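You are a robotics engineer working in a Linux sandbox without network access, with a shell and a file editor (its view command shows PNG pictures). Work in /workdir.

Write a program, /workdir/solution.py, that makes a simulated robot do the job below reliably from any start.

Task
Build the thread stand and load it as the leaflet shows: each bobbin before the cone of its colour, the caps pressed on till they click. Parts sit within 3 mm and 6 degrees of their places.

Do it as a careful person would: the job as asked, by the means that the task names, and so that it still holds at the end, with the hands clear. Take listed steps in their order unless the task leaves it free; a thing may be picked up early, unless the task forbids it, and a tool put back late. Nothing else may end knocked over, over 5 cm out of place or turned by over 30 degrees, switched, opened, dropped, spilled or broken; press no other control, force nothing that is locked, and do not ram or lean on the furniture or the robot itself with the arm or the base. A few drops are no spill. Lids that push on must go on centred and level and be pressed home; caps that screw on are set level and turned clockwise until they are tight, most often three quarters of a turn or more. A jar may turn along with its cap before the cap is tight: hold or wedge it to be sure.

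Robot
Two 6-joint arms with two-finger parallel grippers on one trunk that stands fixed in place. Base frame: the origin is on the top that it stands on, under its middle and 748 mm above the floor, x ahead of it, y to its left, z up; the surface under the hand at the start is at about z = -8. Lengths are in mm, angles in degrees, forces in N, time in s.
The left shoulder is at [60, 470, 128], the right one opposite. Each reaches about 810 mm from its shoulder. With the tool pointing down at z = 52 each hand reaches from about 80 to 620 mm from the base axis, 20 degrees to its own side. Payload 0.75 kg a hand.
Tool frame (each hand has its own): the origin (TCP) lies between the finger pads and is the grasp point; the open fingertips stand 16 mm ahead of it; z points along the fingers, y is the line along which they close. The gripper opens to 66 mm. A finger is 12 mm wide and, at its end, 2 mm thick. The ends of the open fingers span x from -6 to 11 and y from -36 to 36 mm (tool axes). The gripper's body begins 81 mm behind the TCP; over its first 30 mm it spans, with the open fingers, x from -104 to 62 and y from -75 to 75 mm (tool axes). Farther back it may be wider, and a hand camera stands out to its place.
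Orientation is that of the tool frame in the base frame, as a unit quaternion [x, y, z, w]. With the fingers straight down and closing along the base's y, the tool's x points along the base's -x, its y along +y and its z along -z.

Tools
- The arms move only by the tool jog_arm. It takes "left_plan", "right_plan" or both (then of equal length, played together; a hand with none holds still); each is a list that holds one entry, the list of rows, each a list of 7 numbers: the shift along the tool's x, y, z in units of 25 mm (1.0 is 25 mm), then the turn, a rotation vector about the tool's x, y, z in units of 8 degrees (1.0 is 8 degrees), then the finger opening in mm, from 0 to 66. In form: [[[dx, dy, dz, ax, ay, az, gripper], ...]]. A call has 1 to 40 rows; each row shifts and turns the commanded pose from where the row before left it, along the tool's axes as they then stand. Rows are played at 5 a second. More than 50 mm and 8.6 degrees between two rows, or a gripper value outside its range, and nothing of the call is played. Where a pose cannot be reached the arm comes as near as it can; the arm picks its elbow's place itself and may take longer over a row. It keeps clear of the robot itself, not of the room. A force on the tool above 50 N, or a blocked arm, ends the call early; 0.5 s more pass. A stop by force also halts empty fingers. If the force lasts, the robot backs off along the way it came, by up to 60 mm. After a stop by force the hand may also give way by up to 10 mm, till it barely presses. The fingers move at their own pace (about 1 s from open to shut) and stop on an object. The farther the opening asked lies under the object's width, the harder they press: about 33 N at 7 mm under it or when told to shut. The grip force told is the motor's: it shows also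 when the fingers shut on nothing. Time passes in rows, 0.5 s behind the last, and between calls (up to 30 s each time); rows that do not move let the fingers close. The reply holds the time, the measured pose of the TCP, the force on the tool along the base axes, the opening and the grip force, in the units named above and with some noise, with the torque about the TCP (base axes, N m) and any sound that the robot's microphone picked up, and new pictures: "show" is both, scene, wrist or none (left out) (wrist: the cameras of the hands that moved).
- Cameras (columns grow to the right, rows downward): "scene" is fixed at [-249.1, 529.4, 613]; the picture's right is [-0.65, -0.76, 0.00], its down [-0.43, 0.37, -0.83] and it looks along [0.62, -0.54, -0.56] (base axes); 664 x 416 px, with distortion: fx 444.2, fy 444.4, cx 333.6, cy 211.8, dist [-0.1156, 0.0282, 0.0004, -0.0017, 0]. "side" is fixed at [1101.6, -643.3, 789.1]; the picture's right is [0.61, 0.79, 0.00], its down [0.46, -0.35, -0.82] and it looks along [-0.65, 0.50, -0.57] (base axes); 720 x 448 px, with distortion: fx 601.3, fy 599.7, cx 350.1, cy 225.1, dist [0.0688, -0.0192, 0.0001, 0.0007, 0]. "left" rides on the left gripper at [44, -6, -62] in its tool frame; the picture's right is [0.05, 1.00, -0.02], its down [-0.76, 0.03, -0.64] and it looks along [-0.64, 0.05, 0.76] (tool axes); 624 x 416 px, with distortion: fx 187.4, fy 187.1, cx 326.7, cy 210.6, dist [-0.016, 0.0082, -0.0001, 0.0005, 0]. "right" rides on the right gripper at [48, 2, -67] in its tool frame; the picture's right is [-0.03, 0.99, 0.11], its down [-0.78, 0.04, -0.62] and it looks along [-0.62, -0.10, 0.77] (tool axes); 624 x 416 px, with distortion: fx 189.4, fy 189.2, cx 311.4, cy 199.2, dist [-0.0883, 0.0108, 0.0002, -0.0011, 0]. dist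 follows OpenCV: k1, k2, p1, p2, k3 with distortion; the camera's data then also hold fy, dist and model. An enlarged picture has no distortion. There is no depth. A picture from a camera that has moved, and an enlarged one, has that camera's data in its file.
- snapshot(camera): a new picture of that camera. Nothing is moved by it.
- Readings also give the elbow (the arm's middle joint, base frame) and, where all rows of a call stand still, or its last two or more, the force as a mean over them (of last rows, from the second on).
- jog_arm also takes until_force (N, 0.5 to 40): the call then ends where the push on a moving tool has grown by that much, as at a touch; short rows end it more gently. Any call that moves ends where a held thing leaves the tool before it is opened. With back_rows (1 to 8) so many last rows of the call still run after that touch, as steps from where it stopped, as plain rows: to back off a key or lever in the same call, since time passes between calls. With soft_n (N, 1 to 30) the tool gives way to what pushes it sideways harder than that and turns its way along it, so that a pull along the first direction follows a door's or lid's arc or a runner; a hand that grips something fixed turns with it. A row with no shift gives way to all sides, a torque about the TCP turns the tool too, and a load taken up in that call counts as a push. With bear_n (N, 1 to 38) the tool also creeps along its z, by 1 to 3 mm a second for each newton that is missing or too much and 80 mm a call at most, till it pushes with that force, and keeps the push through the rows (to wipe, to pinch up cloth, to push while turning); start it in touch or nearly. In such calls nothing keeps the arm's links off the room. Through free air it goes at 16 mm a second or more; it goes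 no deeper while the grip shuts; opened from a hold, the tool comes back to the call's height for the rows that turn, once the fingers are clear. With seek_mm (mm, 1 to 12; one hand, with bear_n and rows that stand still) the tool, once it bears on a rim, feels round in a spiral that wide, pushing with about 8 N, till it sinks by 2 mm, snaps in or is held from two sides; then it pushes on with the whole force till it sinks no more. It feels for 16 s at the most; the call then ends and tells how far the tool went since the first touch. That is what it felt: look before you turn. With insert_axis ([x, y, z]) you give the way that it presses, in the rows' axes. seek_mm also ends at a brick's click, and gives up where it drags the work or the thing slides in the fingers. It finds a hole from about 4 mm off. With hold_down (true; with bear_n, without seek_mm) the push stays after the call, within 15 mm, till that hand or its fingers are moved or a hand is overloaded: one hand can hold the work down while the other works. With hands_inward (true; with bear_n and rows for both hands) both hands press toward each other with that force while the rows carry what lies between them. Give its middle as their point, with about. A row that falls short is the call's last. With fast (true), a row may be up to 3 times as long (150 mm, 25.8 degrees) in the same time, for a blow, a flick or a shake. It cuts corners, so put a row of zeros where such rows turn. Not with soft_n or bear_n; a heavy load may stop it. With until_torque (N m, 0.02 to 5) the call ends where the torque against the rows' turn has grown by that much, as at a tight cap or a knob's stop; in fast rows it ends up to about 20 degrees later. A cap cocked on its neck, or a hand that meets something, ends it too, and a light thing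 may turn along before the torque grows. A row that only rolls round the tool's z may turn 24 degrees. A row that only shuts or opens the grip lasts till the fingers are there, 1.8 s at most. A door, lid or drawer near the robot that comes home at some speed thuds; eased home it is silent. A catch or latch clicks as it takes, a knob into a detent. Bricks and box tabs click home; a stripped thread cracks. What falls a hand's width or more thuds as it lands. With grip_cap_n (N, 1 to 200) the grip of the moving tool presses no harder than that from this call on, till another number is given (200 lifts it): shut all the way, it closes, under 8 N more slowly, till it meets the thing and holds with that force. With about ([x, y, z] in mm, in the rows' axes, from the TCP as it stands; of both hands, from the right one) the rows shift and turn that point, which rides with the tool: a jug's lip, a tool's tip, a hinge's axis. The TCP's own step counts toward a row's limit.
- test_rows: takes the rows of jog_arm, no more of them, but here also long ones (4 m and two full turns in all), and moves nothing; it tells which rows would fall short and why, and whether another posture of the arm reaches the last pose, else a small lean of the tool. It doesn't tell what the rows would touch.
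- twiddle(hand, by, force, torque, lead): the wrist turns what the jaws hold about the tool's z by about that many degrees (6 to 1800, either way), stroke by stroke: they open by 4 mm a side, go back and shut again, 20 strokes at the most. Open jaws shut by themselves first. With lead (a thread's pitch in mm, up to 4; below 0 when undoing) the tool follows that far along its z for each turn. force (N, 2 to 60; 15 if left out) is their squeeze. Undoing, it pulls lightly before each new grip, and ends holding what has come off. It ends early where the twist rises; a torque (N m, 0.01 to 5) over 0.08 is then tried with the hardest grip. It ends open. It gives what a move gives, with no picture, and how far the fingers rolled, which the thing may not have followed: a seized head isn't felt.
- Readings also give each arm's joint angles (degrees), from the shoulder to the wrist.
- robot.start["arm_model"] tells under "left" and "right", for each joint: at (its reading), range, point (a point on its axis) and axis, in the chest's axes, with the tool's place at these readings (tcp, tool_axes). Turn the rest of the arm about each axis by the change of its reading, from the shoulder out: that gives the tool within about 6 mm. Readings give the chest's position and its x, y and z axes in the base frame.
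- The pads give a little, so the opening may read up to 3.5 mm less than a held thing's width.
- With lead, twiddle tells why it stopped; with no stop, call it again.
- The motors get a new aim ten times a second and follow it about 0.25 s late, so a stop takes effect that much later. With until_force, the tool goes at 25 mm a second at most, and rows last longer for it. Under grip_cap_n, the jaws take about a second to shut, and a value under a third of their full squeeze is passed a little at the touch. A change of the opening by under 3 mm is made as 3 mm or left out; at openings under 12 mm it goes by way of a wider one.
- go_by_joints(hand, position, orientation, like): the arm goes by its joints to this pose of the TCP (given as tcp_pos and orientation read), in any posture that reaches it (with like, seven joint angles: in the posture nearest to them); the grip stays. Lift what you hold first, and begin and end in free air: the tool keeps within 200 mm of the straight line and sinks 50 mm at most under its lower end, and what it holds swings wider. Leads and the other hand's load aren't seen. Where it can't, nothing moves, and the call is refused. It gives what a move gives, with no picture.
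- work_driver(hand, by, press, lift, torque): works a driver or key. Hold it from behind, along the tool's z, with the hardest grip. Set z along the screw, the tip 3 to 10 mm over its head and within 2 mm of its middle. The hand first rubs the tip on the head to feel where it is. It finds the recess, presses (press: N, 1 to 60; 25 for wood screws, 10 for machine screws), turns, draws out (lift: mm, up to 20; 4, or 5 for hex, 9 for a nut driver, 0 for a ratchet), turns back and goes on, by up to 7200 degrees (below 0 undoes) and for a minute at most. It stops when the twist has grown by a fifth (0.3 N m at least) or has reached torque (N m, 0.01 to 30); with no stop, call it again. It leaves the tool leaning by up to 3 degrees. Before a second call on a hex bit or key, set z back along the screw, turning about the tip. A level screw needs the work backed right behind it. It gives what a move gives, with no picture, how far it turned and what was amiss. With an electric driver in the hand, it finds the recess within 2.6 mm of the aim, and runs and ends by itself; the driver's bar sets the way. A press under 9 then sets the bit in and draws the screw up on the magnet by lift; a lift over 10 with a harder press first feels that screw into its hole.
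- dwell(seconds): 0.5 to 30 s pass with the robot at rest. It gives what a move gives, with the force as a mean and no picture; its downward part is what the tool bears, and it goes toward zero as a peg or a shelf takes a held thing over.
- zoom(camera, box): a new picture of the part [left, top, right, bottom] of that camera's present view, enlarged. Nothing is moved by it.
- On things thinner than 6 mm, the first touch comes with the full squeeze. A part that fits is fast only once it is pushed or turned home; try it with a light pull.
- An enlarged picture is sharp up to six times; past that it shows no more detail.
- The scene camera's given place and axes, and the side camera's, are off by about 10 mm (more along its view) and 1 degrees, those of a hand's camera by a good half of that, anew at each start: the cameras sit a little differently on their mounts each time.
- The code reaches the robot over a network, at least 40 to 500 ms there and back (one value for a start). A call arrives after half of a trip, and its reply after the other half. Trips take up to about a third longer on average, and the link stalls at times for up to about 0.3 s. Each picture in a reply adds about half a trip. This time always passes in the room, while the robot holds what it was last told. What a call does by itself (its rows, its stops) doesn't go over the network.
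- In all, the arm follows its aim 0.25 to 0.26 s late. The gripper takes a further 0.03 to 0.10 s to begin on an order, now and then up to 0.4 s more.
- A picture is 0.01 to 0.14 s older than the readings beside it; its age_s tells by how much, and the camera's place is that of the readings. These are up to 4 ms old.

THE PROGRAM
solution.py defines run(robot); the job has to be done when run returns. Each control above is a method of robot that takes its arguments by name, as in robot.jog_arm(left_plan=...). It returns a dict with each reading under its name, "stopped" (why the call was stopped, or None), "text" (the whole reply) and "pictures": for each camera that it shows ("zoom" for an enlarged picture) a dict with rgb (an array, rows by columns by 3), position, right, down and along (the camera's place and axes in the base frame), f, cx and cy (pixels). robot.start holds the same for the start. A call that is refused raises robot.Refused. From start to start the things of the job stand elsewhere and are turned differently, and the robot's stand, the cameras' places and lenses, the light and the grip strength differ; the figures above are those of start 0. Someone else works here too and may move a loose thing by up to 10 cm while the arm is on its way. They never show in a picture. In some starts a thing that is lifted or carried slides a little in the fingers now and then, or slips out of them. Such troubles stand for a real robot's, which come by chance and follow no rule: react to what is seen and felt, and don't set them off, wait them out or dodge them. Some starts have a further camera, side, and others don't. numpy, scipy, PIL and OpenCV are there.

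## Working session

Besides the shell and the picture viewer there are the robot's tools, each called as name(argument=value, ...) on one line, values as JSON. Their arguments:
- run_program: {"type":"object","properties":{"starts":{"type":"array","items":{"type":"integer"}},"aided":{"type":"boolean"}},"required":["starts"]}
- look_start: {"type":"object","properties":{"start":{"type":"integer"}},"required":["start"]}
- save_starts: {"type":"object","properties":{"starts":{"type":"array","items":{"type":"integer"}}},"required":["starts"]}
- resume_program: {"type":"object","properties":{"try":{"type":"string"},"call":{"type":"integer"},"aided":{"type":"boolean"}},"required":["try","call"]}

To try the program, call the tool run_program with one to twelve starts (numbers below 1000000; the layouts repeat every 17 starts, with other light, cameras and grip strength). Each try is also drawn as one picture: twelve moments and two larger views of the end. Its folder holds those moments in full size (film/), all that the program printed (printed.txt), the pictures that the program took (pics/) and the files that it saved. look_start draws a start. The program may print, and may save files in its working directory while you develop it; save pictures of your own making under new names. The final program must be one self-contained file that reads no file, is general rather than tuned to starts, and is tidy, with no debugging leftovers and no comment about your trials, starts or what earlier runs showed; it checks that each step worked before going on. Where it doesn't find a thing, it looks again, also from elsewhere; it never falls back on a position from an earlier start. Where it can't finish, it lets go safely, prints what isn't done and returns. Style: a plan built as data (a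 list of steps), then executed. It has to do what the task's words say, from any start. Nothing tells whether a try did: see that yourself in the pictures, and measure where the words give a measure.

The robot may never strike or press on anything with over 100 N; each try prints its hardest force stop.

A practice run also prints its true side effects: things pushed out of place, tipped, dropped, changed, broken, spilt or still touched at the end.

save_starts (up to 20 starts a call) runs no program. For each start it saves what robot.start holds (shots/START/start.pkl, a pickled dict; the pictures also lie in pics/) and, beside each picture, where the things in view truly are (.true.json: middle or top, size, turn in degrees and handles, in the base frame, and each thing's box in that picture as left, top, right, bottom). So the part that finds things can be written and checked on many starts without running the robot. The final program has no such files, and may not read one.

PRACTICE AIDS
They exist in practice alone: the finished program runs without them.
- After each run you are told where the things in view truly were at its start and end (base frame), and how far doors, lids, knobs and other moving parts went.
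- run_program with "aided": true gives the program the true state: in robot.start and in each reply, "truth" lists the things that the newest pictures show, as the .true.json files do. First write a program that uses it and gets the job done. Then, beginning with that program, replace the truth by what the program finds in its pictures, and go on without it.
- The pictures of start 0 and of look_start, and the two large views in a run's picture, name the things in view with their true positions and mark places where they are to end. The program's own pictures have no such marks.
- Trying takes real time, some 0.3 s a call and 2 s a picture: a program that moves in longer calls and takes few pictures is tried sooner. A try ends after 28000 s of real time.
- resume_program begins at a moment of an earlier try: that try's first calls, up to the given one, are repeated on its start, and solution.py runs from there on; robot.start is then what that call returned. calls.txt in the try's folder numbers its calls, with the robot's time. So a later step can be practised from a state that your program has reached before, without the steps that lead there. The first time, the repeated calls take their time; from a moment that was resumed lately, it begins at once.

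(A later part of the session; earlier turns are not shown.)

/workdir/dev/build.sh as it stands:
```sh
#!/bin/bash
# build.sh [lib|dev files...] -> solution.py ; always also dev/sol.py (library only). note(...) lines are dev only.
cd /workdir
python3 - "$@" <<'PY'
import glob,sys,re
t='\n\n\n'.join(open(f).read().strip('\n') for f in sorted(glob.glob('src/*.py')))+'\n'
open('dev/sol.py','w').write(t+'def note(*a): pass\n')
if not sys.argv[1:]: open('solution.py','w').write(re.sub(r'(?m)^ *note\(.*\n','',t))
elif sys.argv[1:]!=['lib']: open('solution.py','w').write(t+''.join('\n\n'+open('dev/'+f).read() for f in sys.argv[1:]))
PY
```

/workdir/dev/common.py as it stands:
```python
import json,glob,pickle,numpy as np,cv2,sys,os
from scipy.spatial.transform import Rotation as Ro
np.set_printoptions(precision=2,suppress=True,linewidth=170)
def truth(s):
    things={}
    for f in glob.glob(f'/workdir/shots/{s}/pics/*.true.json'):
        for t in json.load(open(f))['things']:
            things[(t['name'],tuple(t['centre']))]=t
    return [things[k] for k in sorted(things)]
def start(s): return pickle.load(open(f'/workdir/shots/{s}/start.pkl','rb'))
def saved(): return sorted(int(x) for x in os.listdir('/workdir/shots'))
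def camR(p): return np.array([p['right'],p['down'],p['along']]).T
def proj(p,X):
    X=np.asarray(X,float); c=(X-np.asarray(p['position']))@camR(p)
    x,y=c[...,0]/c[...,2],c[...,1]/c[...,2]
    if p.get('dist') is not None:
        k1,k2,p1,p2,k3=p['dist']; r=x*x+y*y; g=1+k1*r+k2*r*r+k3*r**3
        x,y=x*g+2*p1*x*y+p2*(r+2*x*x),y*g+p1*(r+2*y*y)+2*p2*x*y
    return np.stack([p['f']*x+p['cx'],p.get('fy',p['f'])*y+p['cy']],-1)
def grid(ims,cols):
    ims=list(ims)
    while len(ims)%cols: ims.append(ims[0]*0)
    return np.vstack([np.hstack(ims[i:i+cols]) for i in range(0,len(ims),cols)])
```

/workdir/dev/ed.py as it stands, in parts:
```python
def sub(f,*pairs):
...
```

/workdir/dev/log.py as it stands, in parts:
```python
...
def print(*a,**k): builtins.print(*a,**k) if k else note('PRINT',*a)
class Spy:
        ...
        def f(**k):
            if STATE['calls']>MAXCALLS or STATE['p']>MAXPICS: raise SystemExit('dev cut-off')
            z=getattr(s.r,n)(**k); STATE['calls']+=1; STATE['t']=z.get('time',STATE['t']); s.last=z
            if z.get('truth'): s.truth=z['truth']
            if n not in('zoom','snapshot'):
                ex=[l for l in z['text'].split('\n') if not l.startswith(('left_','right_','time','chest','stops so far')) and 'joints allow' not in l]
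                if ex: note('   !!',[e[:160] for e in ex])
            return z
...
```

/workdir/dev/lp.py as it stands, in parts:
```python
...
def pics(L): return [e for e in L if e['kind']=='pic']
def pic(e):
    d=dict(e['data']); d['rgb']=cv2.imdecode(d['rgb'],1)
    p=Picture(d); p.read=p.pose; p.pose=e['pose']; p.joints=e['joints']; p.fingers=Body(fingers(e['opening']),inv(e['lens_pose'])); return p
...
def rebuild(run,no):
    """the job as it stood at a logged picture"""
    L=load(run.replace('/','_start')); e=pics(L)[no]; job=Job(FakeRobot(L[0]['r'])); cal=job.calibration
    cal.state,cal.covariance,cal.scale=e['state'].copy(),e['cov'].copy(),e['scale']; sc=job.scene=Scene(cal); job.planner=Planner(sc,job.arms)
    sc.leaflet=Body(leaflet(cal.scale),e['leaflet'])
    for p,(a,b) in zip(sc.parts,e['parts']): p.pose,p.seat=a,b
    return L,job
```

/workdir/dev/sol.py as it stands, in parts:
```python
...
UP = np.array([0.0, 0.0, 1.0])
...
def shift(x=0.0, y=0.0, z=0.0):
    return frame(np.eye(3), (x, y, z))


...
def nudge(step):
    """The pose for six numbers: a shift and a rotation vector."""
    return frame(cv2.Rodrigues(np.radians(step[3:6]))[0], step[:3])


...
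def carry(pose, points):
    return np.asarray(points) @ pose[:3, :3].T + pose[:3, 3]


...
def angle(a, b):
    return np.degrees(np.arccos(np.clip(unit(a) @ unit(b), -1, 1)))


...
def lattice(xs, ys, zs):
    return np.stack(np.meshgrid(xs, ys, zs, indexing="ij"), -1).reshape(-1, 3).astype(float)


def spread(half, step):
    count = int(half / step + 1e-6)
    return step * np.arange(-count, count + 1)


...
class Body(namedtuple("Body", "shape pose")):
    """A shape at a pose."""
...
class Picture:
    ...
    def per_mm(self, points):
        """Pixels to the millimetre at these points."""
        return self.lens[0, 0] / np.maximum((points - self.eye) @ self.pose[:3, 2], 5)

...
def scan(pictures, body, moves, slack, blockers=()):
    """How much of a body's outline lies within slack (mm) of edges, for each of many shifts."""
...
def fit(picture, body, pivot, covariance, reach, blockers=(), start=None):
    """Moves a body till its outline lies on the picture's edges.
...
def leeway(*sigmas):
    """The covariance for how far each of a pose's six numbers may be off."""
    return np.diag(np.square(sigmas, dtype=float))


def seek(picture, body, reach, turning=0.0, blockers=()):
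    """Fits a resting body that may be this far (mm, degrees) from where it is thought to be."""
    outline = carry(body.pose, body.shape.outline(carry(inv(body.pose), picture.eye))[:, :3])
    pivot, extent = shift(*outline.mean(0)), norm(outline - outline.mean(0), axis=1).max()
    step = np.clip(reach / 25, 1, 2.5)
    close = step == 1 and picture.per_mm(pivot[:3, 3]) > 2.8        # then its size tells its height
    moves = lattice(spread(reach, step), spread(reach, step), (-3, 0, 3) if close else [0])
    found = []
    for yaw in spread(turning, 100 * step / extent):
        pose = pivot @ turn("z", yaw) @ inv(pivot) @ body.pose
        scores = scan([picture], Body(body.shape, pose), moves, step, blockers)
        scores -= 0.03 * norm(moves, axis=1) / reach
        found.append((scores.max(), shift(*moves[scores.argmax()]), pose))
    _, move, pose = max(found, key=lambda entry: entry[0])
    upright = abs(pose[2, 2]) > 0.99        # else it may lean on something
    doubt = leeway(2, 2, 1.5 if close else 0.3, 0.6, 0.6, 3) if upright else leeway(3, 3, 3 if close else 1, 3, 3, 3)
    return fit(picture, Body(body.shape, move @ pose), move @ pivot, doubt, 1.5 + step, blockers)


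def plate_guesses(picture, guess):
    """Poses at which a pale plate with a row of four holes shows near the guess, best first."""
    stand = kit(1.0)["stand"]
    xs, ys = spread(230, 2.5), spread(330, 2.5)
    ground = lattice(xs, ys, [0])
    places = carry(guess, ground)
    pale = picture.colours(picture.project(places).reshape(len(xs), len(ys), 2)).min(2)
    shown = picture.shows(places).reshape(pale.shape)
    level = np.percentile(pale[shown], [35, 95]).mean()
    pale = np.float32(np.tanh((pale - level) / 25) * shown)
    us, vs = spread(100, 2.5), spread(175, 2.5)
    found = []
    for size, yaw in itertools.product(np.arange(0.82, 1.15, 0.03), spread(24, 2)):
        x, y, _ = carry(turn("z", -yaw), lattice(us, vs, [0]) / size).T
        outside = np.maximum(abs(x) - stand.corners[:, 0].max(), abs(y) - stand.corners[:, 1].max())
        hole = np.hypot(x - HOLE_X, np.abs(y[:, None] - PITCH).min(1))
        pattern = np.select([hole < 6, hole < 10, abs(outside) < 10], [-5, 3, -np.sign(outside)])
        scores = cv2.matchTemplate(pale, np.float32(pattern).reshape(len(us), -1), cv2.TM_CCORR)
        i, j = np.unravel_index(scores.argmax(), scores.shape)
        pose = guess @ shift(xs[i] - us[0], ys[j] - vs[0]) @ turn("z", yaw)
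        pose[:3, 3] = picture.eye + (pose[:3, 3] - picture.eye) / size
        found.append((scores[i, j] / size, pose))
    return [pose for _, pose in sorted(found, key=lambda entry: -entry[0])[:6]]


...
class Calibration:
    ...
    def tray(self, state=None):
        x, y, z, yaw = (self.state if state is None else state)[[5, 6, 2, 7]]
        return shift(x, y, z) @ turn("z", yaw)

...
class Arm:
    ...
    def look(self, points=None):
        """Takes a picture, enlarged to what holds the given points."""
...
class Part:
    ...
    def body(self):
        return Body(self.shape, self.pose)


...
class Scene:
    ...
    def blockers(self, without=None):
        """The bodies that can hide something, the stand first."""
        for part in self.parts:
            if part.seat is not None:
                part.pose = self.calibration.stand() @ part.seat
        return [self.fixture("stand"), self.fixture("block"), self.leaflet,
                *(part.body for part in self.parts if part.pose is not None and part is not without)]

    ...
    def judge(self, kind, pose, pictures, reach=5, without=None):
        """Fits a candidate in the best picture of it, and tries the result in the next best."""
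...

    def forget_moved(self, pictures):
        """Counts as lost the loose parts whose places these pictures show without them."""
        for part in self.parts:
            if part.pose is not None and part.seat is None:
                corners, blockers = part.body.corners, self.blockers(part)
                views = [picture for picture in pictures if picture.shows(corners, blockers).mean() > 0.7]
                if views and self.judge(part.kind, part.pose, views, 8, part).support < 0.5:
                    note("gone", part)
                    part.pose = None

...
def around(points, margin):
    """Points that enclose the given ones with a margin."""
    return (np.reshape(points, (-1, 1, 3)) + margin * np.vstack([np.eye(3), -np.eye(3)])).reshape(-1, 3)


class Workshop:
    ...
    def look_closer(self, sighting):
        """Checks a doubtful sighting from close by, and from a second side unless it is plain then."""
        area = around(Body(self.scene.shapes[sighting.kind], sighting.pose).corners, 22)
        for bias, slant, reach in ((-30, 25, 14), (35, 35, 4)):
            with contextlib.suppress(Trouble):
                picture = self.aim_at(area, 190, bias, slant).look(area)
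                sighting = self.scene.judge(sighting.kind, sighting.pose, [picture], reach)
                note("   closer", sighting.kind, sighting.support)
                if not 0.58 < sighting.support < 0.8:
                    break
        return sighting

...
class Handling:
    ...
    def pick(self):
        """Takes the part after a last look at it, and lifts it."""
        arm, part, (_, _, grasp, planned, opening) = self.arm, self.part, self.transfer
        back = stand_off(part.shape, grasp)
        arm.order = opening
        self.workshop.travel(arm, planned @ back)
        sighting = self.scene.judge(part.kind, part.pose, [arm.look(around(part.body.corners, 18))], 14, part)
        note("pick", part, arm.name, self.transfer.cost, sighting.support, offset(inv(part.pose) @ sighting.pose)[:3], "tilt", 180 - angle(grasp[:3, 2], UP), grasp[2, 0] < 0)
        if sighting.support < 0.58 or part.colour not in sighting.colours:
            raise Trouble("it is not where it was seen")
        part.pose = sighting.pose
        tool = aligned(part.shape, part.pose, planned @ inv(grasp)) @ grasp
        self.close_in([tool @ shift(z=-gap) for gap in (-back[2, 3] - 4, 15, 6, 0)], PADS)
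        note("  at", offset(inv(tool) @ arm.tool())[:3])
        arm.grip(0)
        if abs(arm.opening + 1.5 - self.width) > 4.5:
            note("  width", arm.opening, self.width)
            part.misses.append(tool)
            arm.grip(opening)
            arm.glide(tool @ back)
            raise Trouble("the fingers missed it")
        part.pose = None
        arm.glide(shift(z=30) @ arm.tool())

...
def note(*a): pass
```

```bash
cd /workdir && cat dev/ed.py dev/lp.py dev/log.py dev/s.py dev/v.py dev/mc.py; ls runs | tail -20
```

```text
def sub(f,*pairs):
    f='/workdir/src/'+f if not f.startswith('/') else f
    import glob; f=glob.glob(f+'*')[0]; t=open(f).read()
    for a,b in zip(pairs[::2],pairs[1::2]):
        if isinstance(a,tuple):
            i=t.index(a[0]); j=t.index(a[1],i+1) if a[1] else len(t); t=t[:i]+b+t[j:]
        else:
            assert t.count(a)==1,(t.count(a),a); t=t.replace(a,b)
    open(f,'w').write(t)
# helpers for logged pictures
from common import *
import sol
from sol import *
def load(run):
    d=glob.glob(f'/workdir/runs/{run}*')
    return pickle.load(open(sorted(d)[0]+'/log.pkl','rb'))
def pics(L): return [e for e in L if e['kind']=='pic']
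def pic(e):
    d=dict(e['data']); d['rgb']=cv2.imdecode(d['rgb'],1)
    p=Picture(d); p.read=p.pose; p.pose=e['pose']; p.joints=e['joints']; p.fingers=Body(fingers(e['opening']),inv(e['lens_pose'])); return p
def bgr(p): return np.ascontiguousarray(np.uint8(np.clip(p.rgb,0,255))[:,:,::-1])
def label(im,t):
    im=np.ascontiguousarray(im); cv2.putText(im,t,(3,14),0,.45,(0,0,0),3);cv2.putText(im,t,(3,14),0,.45,(0,255,255),1); return im
class FakeRobot:
    Refused=KeyError
    def __init__(s,start): s.start=start
    def go_by_joints(s,**k): pass
def rig(L):
    cal=Calibration(); r=FakeRobot(L[0]['r']); return cal,{n:Arm(r,n,cal) for n in('left','right')}
def draw(im,p,body,col=(0,0,255),k=1,blockers=()):
    px=p.outline(body,blockers)[1]
    for u,v in px: cv2.circle(im,(int((u+.5)*k*16-8),int((v+.5)*k*16-8)),14,col,-1,cv2.LINE_AA,4)
    return im
def big(p,k): return cv2.resize(bgr(p),None,fx=k,fy=k,interpolation=cv2.INTER_CUBIC)
def tri(obs):
    A=np.zeros((3,3));b=np.zeros(3)
    for p,uv in obs:
        d=unit(p.rays(np.array([uv],float))[0]); M=np.eye(3)-np.outer(d,d); A+=M; b+=M@p.eye
    return np.linalg.solve(A,b)
def onz(p,uv,z):
    d=p.rays(np.array([uv],float))[0]; return p.eye+d*(z-p.eye[2])/d[2]
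def standpose(e): return shift(*e['state'][:3])@turn('z',e['state'][3])
RUNS=[f'011_start{s}' for s in range(102,111)]+[f'012_start{s}' for s in range(111,119)]
def recal(L):
    E=pics(L); cal,A=rig(L); st=E[-1]['state']; st=st.copy() if len(st)==48 else np.r_[st[:5],st[[0,1,3]],st[5:]]; cal.state=st.copy(); stand=kit(1)['stand']; lm=furnishings(1)['landmarks']; o=''
    for e in E:
        if e['tag'] not in('cal','survey'): continue
        a=A[e['hand']]; p=a.register(pic(e))
        if e['tag']=='cal': a.observe_fingers(p)
        o+=' '+'.S'[a.observe(p,stand,cal.stand,4,.7) is not None]+'.T'[a.observe(p,lm,cal.tray,5,.6,[Body(stand,cal.stand())]) is not None]
    cal.note=o
    return cal,A
def crop(p,px,w,t=''):
    c=(px.min(0)+px.max(0))/2; k=w/(np.ptp(px,axis=0).max()*1.25)
    M=np.array([[-k,0,w/2+k*c[0]],[0,-k,w/2+k*c[1]]]); im=cv2.warpAffine(bgr(p),M,(w,w),flags=cv2.INTER_CUBIC); im=np.uint8(255*(im/255.)**.7)
    for u,v in px@M[:,:2].T+M[:,2]: cv2.circle(im,(int(u*16),int(v*16)),20,(255,255,0),-1,cv2.LINE_AA,4)
    return label(im,t)
def rebuild(run,no):
    """the job as it stood at a logged picture"""
    L=load(run.replace('/','_start')); e=pics(L)[no]; job=Job(FakeRobot(L[0]['r'])); cal=job.calibration
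    cal.state,cal.covariance,cal.scale=e['state'].copy(),e['cov'].copy(),e['scale']; sc=job.scene=Scene(cal); job.planner=Planner(sc,job.arms)
    sc.leaflet=Body(leaflet(cal.scale),e['leaflet'])
    for p,(a,b) in zip(sc.parts,e['parts']): p.pose,p.seat=a,b
    return L,job
# ---- dev logging
import pickle, time, traceback
np.set_printoptions(precision=1,suppress=True,linewidth=190)
LOG=[]; OUT=open('o.txt','w'); STATE={'calls':0,'t':0,'p':0}
def fmt(v):
    if isinstance(v,np.ndarray) and v.ndim==1: return '['+' '.join('%.1f'%x for x in v)+']'
    return '%.2f'%v if isinstance(v,(float,np.floating)) else str(v)
def note(*a): print('[%d p%d]'%(STATE['calls'],STATE['p']-1),*map(fmt,a),file=OUT,flush=True)
say=note; MAXCALLS=2200; MAXPICS=230
import resource, builtins
def print(*a,**k): builtins.print(*a,**k) if k else note('PRINT',*a)
class Spy:
    def __init__(s,r): s.r=r; s.start=r.start; s.Refused=r.Refused; s.truth=r.start.get('truth')
    def __getattr__(s,n):
        def f(**k):
            if STATE['calls']>MAXCALLS or STATE['p']>MAXPICS: raise SystemExit('dev cut-off')
            z=getattr(s.r,n)(**k); STATE['calls']+=1; STATE['t']=z.get('time',STATE['t']); s.last=z
            if z.get('truth'): s.truth=z['truth']
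            if n not in('zoom','snapshot'):
                ex=[l for l in z['text'].split('\n') if not l.startswith(('left_','right_','time','chest','stops so far')) and 'joints allow' not in l]
                if ex: note('   !!',[e[:160] for e in ex])
            return z
        return f
_look=Arm.look
def look(s,*a,**k):
    p=_look(s,*a,**k); d=dict(s.robot.last['pictures']['zoom']); d['rgb']=cv2.imencode('.png',d['rgb'])[1]
    p.no=STATE['p']; STATE['p']+=1; sc=STATE['job'].scene
    LOG.append(dict(kind='pic',no=p.no,call=STATE['calls'],hand=s.name,data=d,pose=p.pose,joints=p.joints,opening=s.opening,lens_pose=s.lens_pose(),state=s.calibration.state.copy(),cov=s.calibration.covariance.copy(),scale=s.calibration.scale,truth=s.robot.truth,tag=traceback.extract_stack()[-2].name,fits=[],parts=sc and [(q.pose,q.seat) for q in sc.parts],leaflet=sc and sc.leaflet.pose))
    p.entry=LOG[-1]
    return p
Arm.look=look
_play=Arm.play
def play(s,aims,**k):
    try: return _play(s,aims,**k)
    finally: LOG.append(dict(kind='move',call=STATE['calls'],hand=s.name,aim=s.inverse(aims[-1]),joints=s.joints,force=s.force,torque=s.robot.last.get(s.name+'_wrist_torque'),opening=s.opening,order=s.order,rows=len(aims),lead=s.lead.copy(),rising=s.rising.copy(),tags=[f.name for f in traceback.extract_stack()[-6:-1]]))
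Arm.play=play
_fit=fit
def fit(picture,body,pivot,covariance,reach,blockers=(),start=None):
    m=_fit(picture,body,pivot,covariance,reach,blockers,start)
    if hasattr(picture,'entry') and picture.no==STATE['p']-1 and len(picture.entry['fits'])<5:
        sc=STATE['job'].scene; name=sc and next((n for n,v in sc.shapes.items() if v is body.shape),None)
        picture.entry['fits'].append(dict(px=picture.outline(Body(body.shape,m.pose),blockers)[1],support=m.support,name=name,pose=m.pose,start=body.pose,cam=picture.pose))
    return m
_init=Job.__init__
def init(s,r): STATE['job']=s; _init(s,r)
Job.__init__=init
_run=run
def run(robot):
    robot=Spy(robot); LOG.append(dict(kind='start',r=dict(robot.start)))
    try: _run(robot)
    except SystemExit: note('CUT')
    finally: note('end cpu %.0f t %.0f mem %d'%(time.process_time(),STATE['t'],resource.getrusage(0).ru_maxrss/1024)); pickle.dump(LOG,open('log.pkl','wb'))
# s.py run... : one line per run: pecks per part, troubles
import sys,re,glob
for a in sys.argv[1:]:
  for f in sorted(glob.glob('/workdir/runs/'+a.replace('/','_start')+'*/o.txt')):
    o=f.split('/')[3][4:]+':'
    for l in open(f):
        m=re.match(r'\[(\d+) p(-?\d+)\] +(\S+) ?(.*)',l)
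        if not m: continue
        c,p,k,r=m.groups(); w=r.split()
        if k=='pick': o+=f' {w[1][:2]}'+(f'(t{float(w[-2]):.0f})' if float(w[-2])>45 else '')
        elif k=='target': o+='.'
        elif k=='peck': o=o[:-1]+'|'
        elif k=='wiggle': o+='w'
        elif k=='relay': o+='>'
        elif k=='free' and abs(float(w[1]))>2.2: o+='C'
        elif k=='CUT' or k=='PRINT' and w[0]!='Trying': o+=' '+k[0]+':'+r[:50]
        elif k=='click_home': o+='K'+w[1][0]
        elif k=='sits' and w[2]!='None': o+='?'
        elif k=='TROUBLE': o+=f'<{c} p{p} {" ".join(w[2:])[:28]}>'
        elif k=='search': o+=f' S{w[0]}'
        elif k=='end': o+=f' [{c} calls {r}]'
    print(o[:700])
# v.py cols width run:no,no ... -> /tmp/a.png (logged pictures, upright, with fitted outlines)
from lp import *
cols,w=int(sys.argv[1]),int(sys.argv[2]); ims=[]
for arg in sys.argv[3:]:
    r,nos=arg.split(':'); r=r.replace('/','_start') ; E=pics(load(r))
    for n in nos.split(','):
        e=E[int(n)]; im=bgr(pic(e))
        if im.mean()<90: im=np.uint8(255*(im/255.)**.6)
        for f,c in zip(e['fits'],[(0,0,255),(0,255,0),(255,0,255),(255,255,0),(0,255,255)]):
            for u,v in f['px']: cv2.circle(im,(int(u*16),int(v*16)),18,c,-1,cv2.LINE_AA,4)
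        im=cv2.resize(im[::-1,::-1],(w,w*2//3),interpolation=cv2.INTER_AREA)
        ims.append(label(im,f"{r[9:]} p{n} {e['tag']} "+' '.join('%.2f'%f['support'] for f in e['fits'])))
cv2.imwrite('/tmp/a.png',grid(ims,cols))
# mc.py seed n : drop parts at random and see whether the planner finds a way
from t2 import *
def job_for(run):
    L,cal,A,sc,P=setup(run); job=Job(FakeRobot(L[0]['r'])); job.calibration=cal; job.arms=list(A.values()); job.scene=sc; job.planner=Planner(sc,job.arms)
    poses,ls,lp_=pickle.load(open(f'/tmp/parts{run}.pkl','rb')); sc.leaflet=Body(leaflet(ls),lp_); job.search=lambda *a:None
    return job,poses
def case(job,poses,seed):
    rng=np.random.default_rng(seed); sc=job.scene; cal=job.calibration; plan=build_plan(COLOURS); k=rng.integers(17)
    for p,q in zip(sc.parts,poses): p.pose,p.seat=q,None
    for step in plan[:k+1]:
        part=next(p for p in sc.parts if (p.kind,p.colour)==step[:2] and p.seat is None)
        if step is not plan[k]: part.seat=sc.scaled(*step.seat)
    a=part.pose[:3,3]; b=(cal.stand()@sc.scaled(*step.seat))[:3,3]; part.pose=None
    relief=Relief(x for x in sc.obstacles() if x.shape.height<70 and x.shape.radius>90)
    lean=part.shape.lying if part.kind in('pin','mast') else rng.choice([0,part.shape.lying,180*(part.kind=='cap')],p=[.2,.5,.3])
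    while True:
        at=a+rng.uniform()*(b-a)+rng.normal(0,35,3); at[2]=cal.tray()[2,3]-PLATE*sc.scale
        (pose,mv),=sc.restings(part.kind,lean,rng.uniform(0,360),at[None],relief); pose=shift(*mv[0])@pose; pts=carry(pose,part.shape.points)
        if all(x.clearance(pts).min()>-1.5 for x in sc.obstacles()): break
    part.pose=pose; return step,part
if __name__=='__main__':
  for n,run in enumerate([r for r in RUNS if r[-3:] in('102','107','108','110','111','117')]):
    job,poses=job_for(run)
    for seed in range(100*n,100*n+int(sys.argv[1])):
        if sys.argv[2:] and str(seed) not in sys.argv[2:]: continue
        step,part=case(job,poses,seed); t0=time.time()
        o=f"{seed} {part.kind} {carry(inv(job.calibration.tray()),part.body.middle).round().astype(int)} ax{part.pose[2,2]:.1f}/{bearing(part.pose[:3,2]):.0f}"
        for k in range(6):
            try: p,tr,rest=job.choose(step)
            except Trouble as t: o+=' FAIL'; break
            o+=f" {'' if p is part else p.kind[:2]+':'}{tr.arm.name[0]}{(180-angle(tr.grasp[:3,2],UP))*(1 if tr.grasp[2,0]<0 else -1):.0f}/{tr.cost:.1f}"+'!'*(job.planner.bearable>1)
            if rest is None and p is part: break
            if p is not part and p.kind==part.kind: p.pose=None; o=o[:o.rindex(' ')]
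            else: p.pose=rest; o+='>'
        else: o+=' LOOP'
        print(o,'%.0fs'%(time.time()-t0),flush=True)
018_start134
019_start119
019_start121
019_start122
019_start126
019_start131
019_start134
020_start119
020_start121
020_start131
020_start134
021_start121
022_start137
022_start140
022_start143
022_start145
022_start147
022_start149
022_start150
022_start152
```

```bash
cd /workdir && python3 dev/s.py 022; grep -n "pin" runs/022_start147/o.txt | cut -c1-170 | head -70
```

```text
start137: bo<57 p24 it is not where it was seen> S3 bo|ww|ww|ww|ww| bo| bo|w bo| pi| pi| pi| pi|w co| co| co| co| ca|wKT ca|KT ca|KT ca|KT ma| ba|ww|? P:The stand is built and loaded. [746 calls cpu 49 t 1285 mem 323]
start140: bo| bo| bo| bo| pi|ww| pi|ww| pi| pi(t65)|w co| co| co| co<466 p88 it is not where it was seen> S3 co| ca|KT ca|KT ca|KT ca|KT ma| ba..| P:The stand is built and loaded. [777 calls cpu 133 t 1374 mem 354]
start143: bo| bo| bo| bo| pi|w pi|ww| pi|ww| pi(t65)| co| co| co| co<466 p88 it is not where it was seen> S3 co| ca|KT ca|ww|KT ca|KT ca|KT ma| ba| P:The stand is built and loaded. [794 calls cpu 128 t 1553 mem 352]
start145: bo| bo| bo| bo| pi| pi| pi| pi| co| co| co| co| ca|wKT ca|KT ca|CCKT ca|KT ma| ba|ww.| P:The stand is built and loaded. [725 calls cpu 50 t 1254 mem 309]
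start147: bo| bo|ww| bo| bo| pi| pi| pi<246 p60 it is not where it was seen> S3 pi(t95)> pi(t65)| S16 S16 S16 S16 S16 P:Giving up: the grey pin at station 1 keeps failing P:Not done: the grey pin at station 1; the red cone  [564 calls cpu 710 t 1460 mem 505]
start149: bo| bo| bo| bo|ww|w pi| pi| pi|w pi(t65)|w co| co| co| co| ca|CCKT ca|KFKT ca|KT ca|KT ma| ba|? P:The stand is built and loaded. [777 calls cpu 131 t 1292 mem 351]
start150: bo|w bo| bo| bo|w pi|ww| pi| pi| pi(t65)| co| co| co| co| ca|wKT ca|wKT ca|KT ca...|KT ma||| ba.|? P:The stand is built and loaded. [791 calls cpu 134 t 1383 mem 353]
start152: bo|w bo| bo| bo| pi|w pi| pi| pi(t95)> pi(t65)|w co<322 p69 it is not where it was seen> S3 co| co| co| co| ca|KT ca|wKT ca|KT ca|KT ma| ba| P:The stand is built and loaded. [697 calls cpu 131 t 1302 mem 349]
13:[47 p20]   maybe pin 0.94
14:[47 p20] found grey pin 0.94 [12.7 209.7 -19.4] 1.00
19:[47 p20]   maybe pin 0.91
20:[47 p20] found grey pin 0.91 [76.4 209.0 -19.3] 1.00
31:[47 p20]   maybe pin 0.84
32:[47 p20] found grey pin 0.84 [89.0 361.3 -21.3] 1.00
41:[52 p22]   maybe pin 0.68
42:[54 p23]    closer pin 0.87
43:[54 p23] found grey pin 0.87 [118.1 283.9 -7.7] -0.11
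107:[187 p50] pick grey pin left 0.21 0.91 [0.8 1.3 0.9] tilt 25.00 True
120:[212 p54]   sits grey pin None 0.89 [0.4 -0.1 0.8 0.2 -0.3 0.0]
121:[214 p55] pick grey pin left 0.02 0.91 [0.8 0.5 0.3] tilt 15.00 True
134:[244 p59]   sits grey pin None 0.91 [0.5 0.5 0.5 0.1 -0.2 0.0]
135:[246 p60] pick grey pin left 0.02 0.47 [1.1 -1.3 5.3] tilt 5.00 True
136:[246 p60] TROUBLE grey pin it is not where it was seen
137:[253 p63] search 3 ['grey pin']
138:[253 p63]   maybe pin 0.49
139:[255 p64]    closer pin 0.44
140:[255 p64] refuted pin 0.44 ['steel', 'grey', 'yellow'] [-13.2 363.0 -1.1] -0.15
141:[255 p64] PRINT Trying again, the grey pin at station 2: it is not where it was seen
142:[257 p65] pick grey pin left 0.34 0.84 [-0.8 0.9 0.5] tilt 95.00 True
148:[276 p67] pick grey pin left 3.23 0.80 [0.5 -1.9 -0.6] tilt 65.00 True
161:[303 p71]   sits grey pin None 0.91 [0.8 0.9 -0.4 0.1 0.1 -0.0]
167:[308 p73] inspect grey pin 0.85 [0.6 -1.0 0.1 0.0 -0.0 0.0]
168:[308 p73] inspect grey pin 0.89 [0.7 -0.5 0.0 -0.0 -0.2 -0.0]
169:[308 p73] inspect grey pin 0.91 [0.6 -0.1 0.0 0.2 -0.0 -0.0]
170:[341 p89] search 16 ['grey pin']
171:[341 p89]   maybe pin 0.59
172:[343 p90]    closer pin 0.30
173:[343 p90] refuted pin 0.30 ['steel', 'grey', 'green'] [332.7 -487.6 -11.7] -0.13
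174:[343 p90]   maybe pin 0.58
175:[346 p91]    closer pin 0.48
176:[346 p91] refuted pin 0.48 ['steel', 'grey'] [-14.9 361.1 -7.5] -0.04
177:[346 p91]   maybe pin 0.57
178:[348 p92]    closer pin 0.53
179:[348 p92] refuted pin 0.53 ['steel', 'grey', 'yellow'] [81.6 372.4 14.1] -0.28
180:[348 p92]   maybe pin 0.57
181:[350 p93]    closer pin 0.45
182:[350 p93] refuted pin 0.45 ['steel', 'grey', 'yellow'] [90.3 360.9 -16.2] 1.00
183:[350 p93]   maybe pin 0.56
184:[353 p94]    closer pin 0.20
185:[353 p94] refuted pin 0.20 ['steel', 'grey', 'green'] [342.4 -495.0 -6.8] -0.14
186:[353 p94]   maybe pin 0.54
187:[355 p95]    closer pin 0.79
188:[357 p96]    closer pin 0.87
189:[357 p96] refuted pin 0.87 ['steel', 'grey'] [4.9 -103.2 -11.6] 1.00
190:[357 p96]   maybe pin 0.53
191:[360 p97]    closer pin 0.41
192:[360 p97] refuted pin 0.41 ['steel', 'grey'] [76.5 361.1 -6.2] 0.01
193:[360 p97]   maybe pin 0.51
194:[362 p98]    closer pin 0.46
195:[362 p98] refuted pin 0.46 ['steel', 'grey'] [-36.8 362.3 -5.5] -0.06
196:[362 p98] PRINT Trying again, the grey pin at station 1: it is not found
197:[395 p114] search 16 ['grey pin']
198:[395 p114]   maybe pin 0.69
199:[398 p115]    closer pin 0.44
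200:[398 p115] refuted pin 0.44 ['steel', 'grey', 'yellow'] [91.9 360.1 -19.0] 1.00
201:[398 p115]   maybe pin 0.55
202:[401 p116]    closer pin 0.27
203:[401 p116] refuted pin 0.27 ['steel', 'grey', 'yellow'] [319.1 -153.0 -9.0] -0.12
204:[401 p116]   maybe pin 0.50
205:[403 p117]    closer pin 0.34
206:[403 p117] refuted pin 0.34 ['steel', 'grey', 'yellow'] [-111.6 -357.9 -11.8] -0.05
207:[403 p117] PRINT Trying again, the grey pin at station 1: it is not found
208:[437 p133] search 16 ['grey pin']
209:[437 p133]   maybe pin 0.65
210:[440 p134]    closer pin 0.48
211:[440 p134] refuted pin 0.48 ['steel', 'grey'] [-13.5 362.9 -4.1] -0.06
212:[440 p134]   maybe pin 0.61
213:[442 p135]    closer pin 0.40
```

```bash
cd /workdir/dev && python3 v.py 3 500 022/147:60,93,115
```

```text
(no output)
```

View /tmp/a.png

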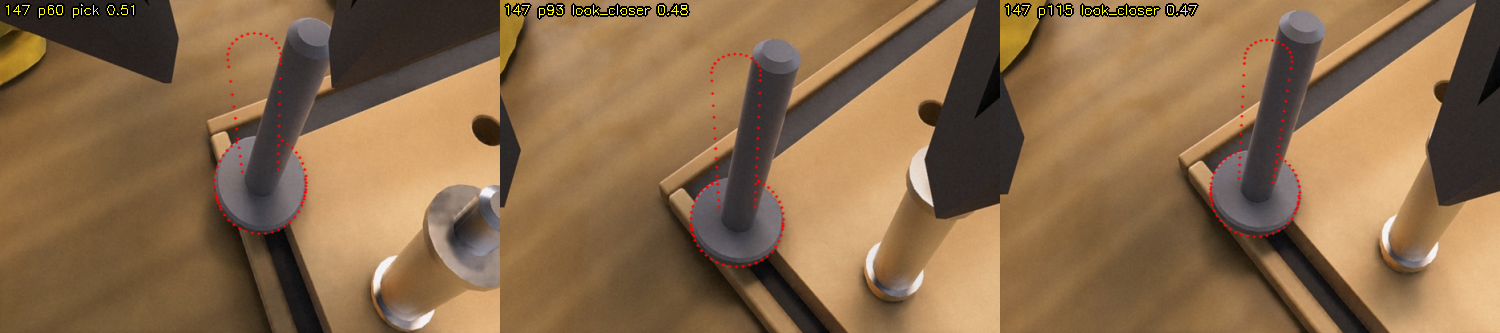

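```bash
cd /workdir/dev && cat > /tmp/e.py <<'EOF'
import sys; sys.path.insert(0,'/workdir/dev')
from ed import sub
sub('20',('def seek(','def plate_guesses'),'''def seek(picture, body, reach, turning=0.0, blockers=(), leaning=0.0):
    """Fits a resting body that may be shifted (mm), turned and leant (degrees) by up to so much."""
    outline = carry(body.pose, body.shape.outline(carry(inv(body.pose), picture.eye))[:, :3])
    pivot, extent = shift(*outline.mean(0)), norm(outline - outline.mean(0), axis=1).max()
    step = np.clip(reach / 25, 1, 2.5)
    close = step == 1 and picture.per_mm(pivot[:3, 3]) > 2.8        # then its size tells its height
    moves = lattice(spread(reach, step), spread(reach, step), (-3, 0, 3) if close else [0])
    leans, found = spread(leaning, min(150 / extent, 7)), []
    for swing in lattice(leans, leans, spread(turning, 100 * step / extent)):
        pose = pivot @ nudge(np.r_[0, 0, 0, swing]) @ inv(pivot) @ body.pose
        scores = scan([picture], Body(body.shape, pose), moves, step, blockers)
        scores -= 0.03 * norm(moves, axis=1) / reach + 0.002 * norm(swing[:2])
        found.append((scores.max(), shift(*moves[scores.argmax()]), pose))
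    _, move, pose = max(found, key=lambda entry: entry[0])
    if abs(pose[2, 2]) > 0.997 and not leaning:
        doubt = leeway(2, 2, 1.5 if close else 0.3, 0.6, 0.6, 3)
    else:
        doubt = leeway(3, 3, 3 if close else 1, 3, 3, 3)
    return fit(picture, Body(body.shape, move @ pose), move @ pivot, doubt, 1.5 + step, blockers)


''')
sub('40','''    def forget_moved(''','''    def examine(self, kind, pose, picture, reach, without=None):
        """Judges a candidate in a close picture; one that stands may lean, if that fits much better."""
        sighting = self.judge(kind, pose, [picture], reach, without)
        if sighting.support > 0.75 or abs(pose[2, 2]) < 0.8 or kind == "bar":
            return sighting
        pose = seek(picture, Body(self.shapes[kind], pose), reach + 10, 0, self.blockers(without), 21).pose
        leaning = self.judge(kind, pose, [picture], 2, without)
        note("   leaning", sighting.support, leaning.support, angle(leaning.pose[:3, 2], UP))
        return leaning if leaning.support > max(sighting.support + 0.12, 0.72) else sighting

    def forget_moved(''')
sub('55','self.scene.judge(sighting.kind, sighting.pose, [picture], reach)','self.scene.examine(sighting.kind, sighting.pose, picture, reach)')
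sub('60','self.scene.judge(part.kind, part.pose, [arm.look(around(part.body.corners, 18))], 14, part)','self.scene.examine(part.kind, part.pose, arm.look(around(part.body.corners, 18)), 14, part)')
EOF
python3 /tmp/e.py && ./build.sh lib && cat > /tmp/t.py <<'EOF'
import sys; sys.path.insert(0,'/workdir/dev')
from lp import *
import time
sol.note=lambda *a:print(*a)
np.set_printoptions(precision=2,suppress=True)
for no in (60,93,115,92):
    L,job=rebuild('022/147',no); e=pics(L)[no]; p=pic(e); f=e['fits'][0]; t=time.time()
    part=next((q for q in job.scene.parts if q.kind=='pin' and q.pose is not None and norm(q.pose[:3,3]-f['start'][:3,3])<15),None)
    s=job.scene.examine('pin',part.pose if part else f['start'],p,14,part)
    print(no,s.support,(inv(job.calibration.tray())@s.pose)[:3,2:].T.ravel(),time.time()-t)
    print([ (x) for x in e['truth'] if 'pin' in str(x.get('name'))][:4] if no==93 else '')
EOF
python3 /tmp/t.py | cut -c1-700
```

```text
   leaning 0.47293622525335216 0.885014456078822 9.964808589553169
60 0.885014456078822 [ -0.    -0.17   0.98  89.68 362.97 -14.94] 1.4654762744903564

   leaning 0.4533977771511492 0.9011007068186584 9.905890941376406
93 0.9011007068186584 [ -0.01  -0.17   0.99  89.98 363.57 -14.43] 1.4946002960205078
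[{'name': 'spool pin', 'centre': [393.0, 341.0, 53.0], 'size': [31.0, 31.0, 96.0], 'yaw': -90.0, 'tilt': 9, 'foot_top_z': [3.0, 103.0]}, {'name': 'spool pin', 'centre': [304.0, 21.0, 57.0], 'size': [31.0, 31.0, 96.0], 'yaw': 29.0, 'tilt': 0, 'foot_top_z': [9.0, 105.0]}, {'name': 'spool pin', 'centre': [303.0, -47.0, 57.0], 'size': [31.0, 31.0, 96.0], 'yaw': 142.0, 'tilt': 0, 'foot_top_z': [9.0, 105.0]}, {'name': 'spool pin', 'centre': [301.0, -116.0, 57.0], 'size': [31.0, 31.0, 96.0], 'yaw': -26.0, 'tilt': 0, 'foot_top_z': [9.0, 105.0]}]
   leaning 0.43419350481116165 0.9068954855009369 9.88884439321491
115 0.9068954855009369 [ -0.01  -0.17   0.99  89.75 363.56 -14.33] 1.5477299690246582

92 0.5498665652873411 [ -0.96  -0.08  -0.28  82.   372.3   13.46] 0.11575865745544434
```

```bash
cd /workdir && sed -n '/pick red bobbin/,/sits red/p' runs/022_start137/o.txt | cut -c1-130 | head -60; sed -n '/pick steel mast/,/sits steel/p' runs/022_start150/o.txt | cut -c1-130; cat dev/mv.py dev/pk.py
```

```text
[57 p24] pick red bobbin right 0.55 0.19 [-0.8 9.6 3.3] tilt 15.00 True
[57 p24] TROUBLE red bobbin it is not where it was seen
[64 p27] search 3 ['red bobbin']
[64 p27]   maybe bobbin 0.92
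[64 p27] found red bobbin 0.92 [-154.9 -473.4 -27.5] 1.00
[64 p27] PRINT Trying again, the red bobbin at station 1: it is not where it was seen
[67 p28] pick red bobbin right 1.05 0.93 [0.0 -0.2 2.9] tilt 15.00 True
[68 p28]       off [1.8 0.9 0.2]
[69 p28]       off [0.6 0.5 0.5]
[70 p28]   at [0.2 0.9 -0.4]
[76 p30]   load 0.80 104 [0.0 -0.4 -0.6 -0.2 0.5 -0.1]
[76 p30]   target 0.85 43 [0.1 0.1 -0.3] stand True [-1.0 -1.4 -0.1]
[77 p30]     poise 0 0.42 [-3.0 1.7] [2.6 5.8 7.6] 7.60
[82 p30]   peck [2.9 -0.9 0.6] 6.10 0.87
[83 p30]   wiggle [3.5 0.7 0.5] 5.80 0.64
[84 p30]   wiggle [4.0 1.9 0.5] 6.00 0.38
[88 p32]   load 0.81 104 [-0.1 -0.0 -0.1 0.2 0.1 -0.0]
[88 p32]   target 0.88 43 [-0.0 0.1 -0.4] stand True [0.1 -0.2 -0.1]
[89 p32]     poise 0 0.46 [-3.3 1.2] [-1.6 -2.3 4.5] 4.50
[90 p32]   peck [3.3 -0.9 0.5] 4.90 0.81
[91 p32]   wiggle [3.5 0.1 0.6] 4.60 0.70
[92 p32]   wiggle [3.6 0.1 0.7] 5.20 0.87
[96 p34]   load 0.85 103 [0.8 0.3 -0.2 0.1 -4.0 0.2]
[96 p34]   target 0.82 45 [0.1 0.2 -0.4] stand True [-0.5 -0.1 -0.0]
[97 p34]     poise 0 0.03 [-1.4 1.8] [2.1 2.2 10.6] 10.60
[102 p34]   peck [1.7 -0.9 0.0] 3.90 0.77
[103 p34]   wiggle [2.3 0.6 -0.1] 4.90 0.70
[104 p34]   wiggle [2.4 1.7 -0.1] 6.40 0.29
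[108 p36]   load 0.81 105 [-0.6 -0.1 0.5 0.1 3.8 -0.0]
[108 p36]   target 0.83 44 [-0.0 0.1 -0.6] stand True [0.3 -0.2 -0.1]
[109 p36]     poise 0 0.95 [-0.8 1.3] [0.9 3.7 8.2] 8.20
[112 p36]   peck [1.2 -0.5 0.9] 6.50 0.37
[113 p36]   wiggle [1.4 -0.3 0.9] 4.10 0.53
[116 p36]   wiggle [2.2 1.0 0.8] 6.20 0.28
[120 p38]   load 0.83 106 [0.1 0.4 0.1 0.5 0.1 0.1]
[120 p38]   target 0.87 43 [0.1 0.2 -0.2] stand True [-0.2 0.4 0.0]
[123 p38]     poise 2 -0.38 [0.2 0.5] [-2.9 -7.9 -1.1] 1.50
[124 p38]   peck [0.3 -0.5 -5.7] 0.00 0.95
[129 p39]   load 0.83 106 [0.1 -0.2 -0.8 -0.2 -0.4 -0.1]
[129 p39]   miss [-0.5 0.2 1.0] 0.74
[129 p39]    press 10 3.80 [-0.5 0.2 1.0]
[131 p39]   home [-0.5 0.3 1.0] False
[133 p40]   free [0.0 -0.5 -1.0] 0.65
[136 p41]   sits red bobbin None 0.93 [-0.0 0.4 1.1 -0.2 0.2 0.0]
[675 p125] pick steel mast left 0.19 0.80 [0.6 -0.1 -1.8] tilt 25.00 True
[676 p125]       off [-0.8 -2.2 -1.5]
[677 p125]       off [-1.0 -0.3 0.5]
[678 p125]   at [1.0 0.2 0.5]
[683 p127]   load 0.81 124 [-0.1 -0.3 2.2 -0.5 0.2 0.0]
[683 p127]   target 0.96 72 [-0.5 0.5 1.3] stand True [0.4 0.1 0.0]
[689 p127]     poise 5 0.72 [0.6 0.2] [-2.3 2.8 -1.0] 2.20
[692 p127]   peck [0.0 -0.3 -3.5] -1.20 1.05
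[695 p128]   load 0.75 112 [-0.3 0.2 0.2 0.1 -0.8 -0.0]
[695 p128]   miss [0.5 -0.8 15.7] 0.19
[699 p130]   load 0.69 121 [1.8 0.4 -0.6 0.3 -1.4 -0.0]
[699 p130]   target 0.90 72 [-0.2 0.6 1.4] stand True [-0.2 0.1 0.0]
[708 p130]     poise 8 -0.23 [1.3 -0.9] [-2.1 2.7 -1.0] 2.40
[717 p130]   peck [-0.9 0.1 -3.3] 4.70 1.56
[718 p131]   load 0.73 119 [0.0 -0.6 0.5 0.0 -0.3 0.0]
[718 p131]   miss [-1.4 -0.3 16.9] 1.27
[722 p133]   load 0.83 119 [0.0 0.6 -0.3 -0.0 0.7 0.1]
[722 p133]   target 0.95 72 [-0.5 0.5 1.4] stand True [0.2 -0.0 -0.0]
[729 p133]     poise 6 0.64 [-0.5 0.7] [0.3 0.1 1.2] 1.50
[731 p133]   peck [1.3 -0.0 -3.7] -0.80 0.78
[739 p134]   load 0.74 97 [2.5 0.1 0.1 0.3 -2.5 0.0]
[739 p134]   miss [1.4 -1.2 -2.6] 0.18
[740 p134]       push 6.90 [1.1 -1.2 -2.7]
[741 p134]       push 12.20 [0.3 -0.7 -3.0]
[741 p134]    press 30 12.20 [0.3 -0.7 -3.0]
[743 p134]   home [1.2 -1.4 -2.9] False
[747 p135]   sits steel mast None 0.71 [0.6 -0.4 0.4 -0.1 -0.3 -0.0]
# mv.py run a b : moves between calls a..b
from lp import *
def show(run,a,b):
    L=load(run.replace('/','_start')); cal,A=rig(L); st=None
    for e in L:
        if e['kind']=='pic': cal.state=e['state']
        if e['kind']=='move' and a<=e['call']<=b:
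            arm=A[e['hand']]; T=arm.tool(e['joints']); G=arm.tool(e['aim'])
            print(e['call'],e['tags'][-3:],'tcp',T[:3,3].round(1),'aim-',(G[:3,3]-T[:3,3]).round(1),'q',(e['aim']-e['joints']).round(1),'F',e['force'],'w',e['opening'],round(e['order']),e['rows'])
for k in range(1,len(sys.argv),3): show(sys.argv[k],int(sys.argv[k+1]),int(sys.argv[k+2]))
# pk.py run : pecks in radial/tangential terms
import sys,re,glob,numpy as np
num=lambda s:[float(x) for x in re.findall(r'-?\d+\.?\d*',s)]
rows=[]
for f in sorted(glob.glob('/workdir/runs/'+sys.argv[1].replace('/','_start')+'*/o.txt')):
    cur=None
    for l in open(f):
        m=re.match(r'\[(\d+) p(-?\d+)\] +(\S+) ?(.*)',l)
        if not m: continue
        c,p,k,r=m.groups(); w=r.split()
        if k=='pick':
            cur=dict(run=f.split('/')[3][9:],kind=w[1],arm=w[2],tilt=float(w[-2]),pecks=[],p=p); rows.append(cur); s=1 if w[2]=='right' else -1; R=np.array([[.55,s*.83],[-s*.83,.55]])
        elif k=='poise': po=num(r)
        elif k=='target': tg=R@num(r)[2:4]
        elif k=='peck': v=num(r); cur['pecks'].append((R@v[:2],v[2],v[3],v[4],po[0],po[1],tg))
        elif k=='miss': cur['miss']=R@num(r)[:2]
for kind in('bobbin','pin','cone','cap','mast','bar'):
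    K=[r for r in rows if r['kind']==kind and r['pecks']]
    if not K: continue
    ok=np.array([p[0] for r in K for p in r['pecks'] if p[1]<-2.8]); 
    print(kind,len(K),'parts',sum(len(r['pecks']) for r in K),'pecks; entered at',ok.mean(0).round(2),ok.std(0).round(2),'poise calls',np.mean([p[4] for r in K for p in r['pecks']]).round(1))
    if len(sys.argv)>2:
      for r in K:
        if len(r['pecks'])>=int(sys.argv[2]): print('  ',r['run'],'p'+r['p'],'t%.0f'%r['tilt'],' '.join('(%.1f %.1f z%.1f F%.0f)'%(*p[0],p[1],p[2]) for p in r['pecks']))
```

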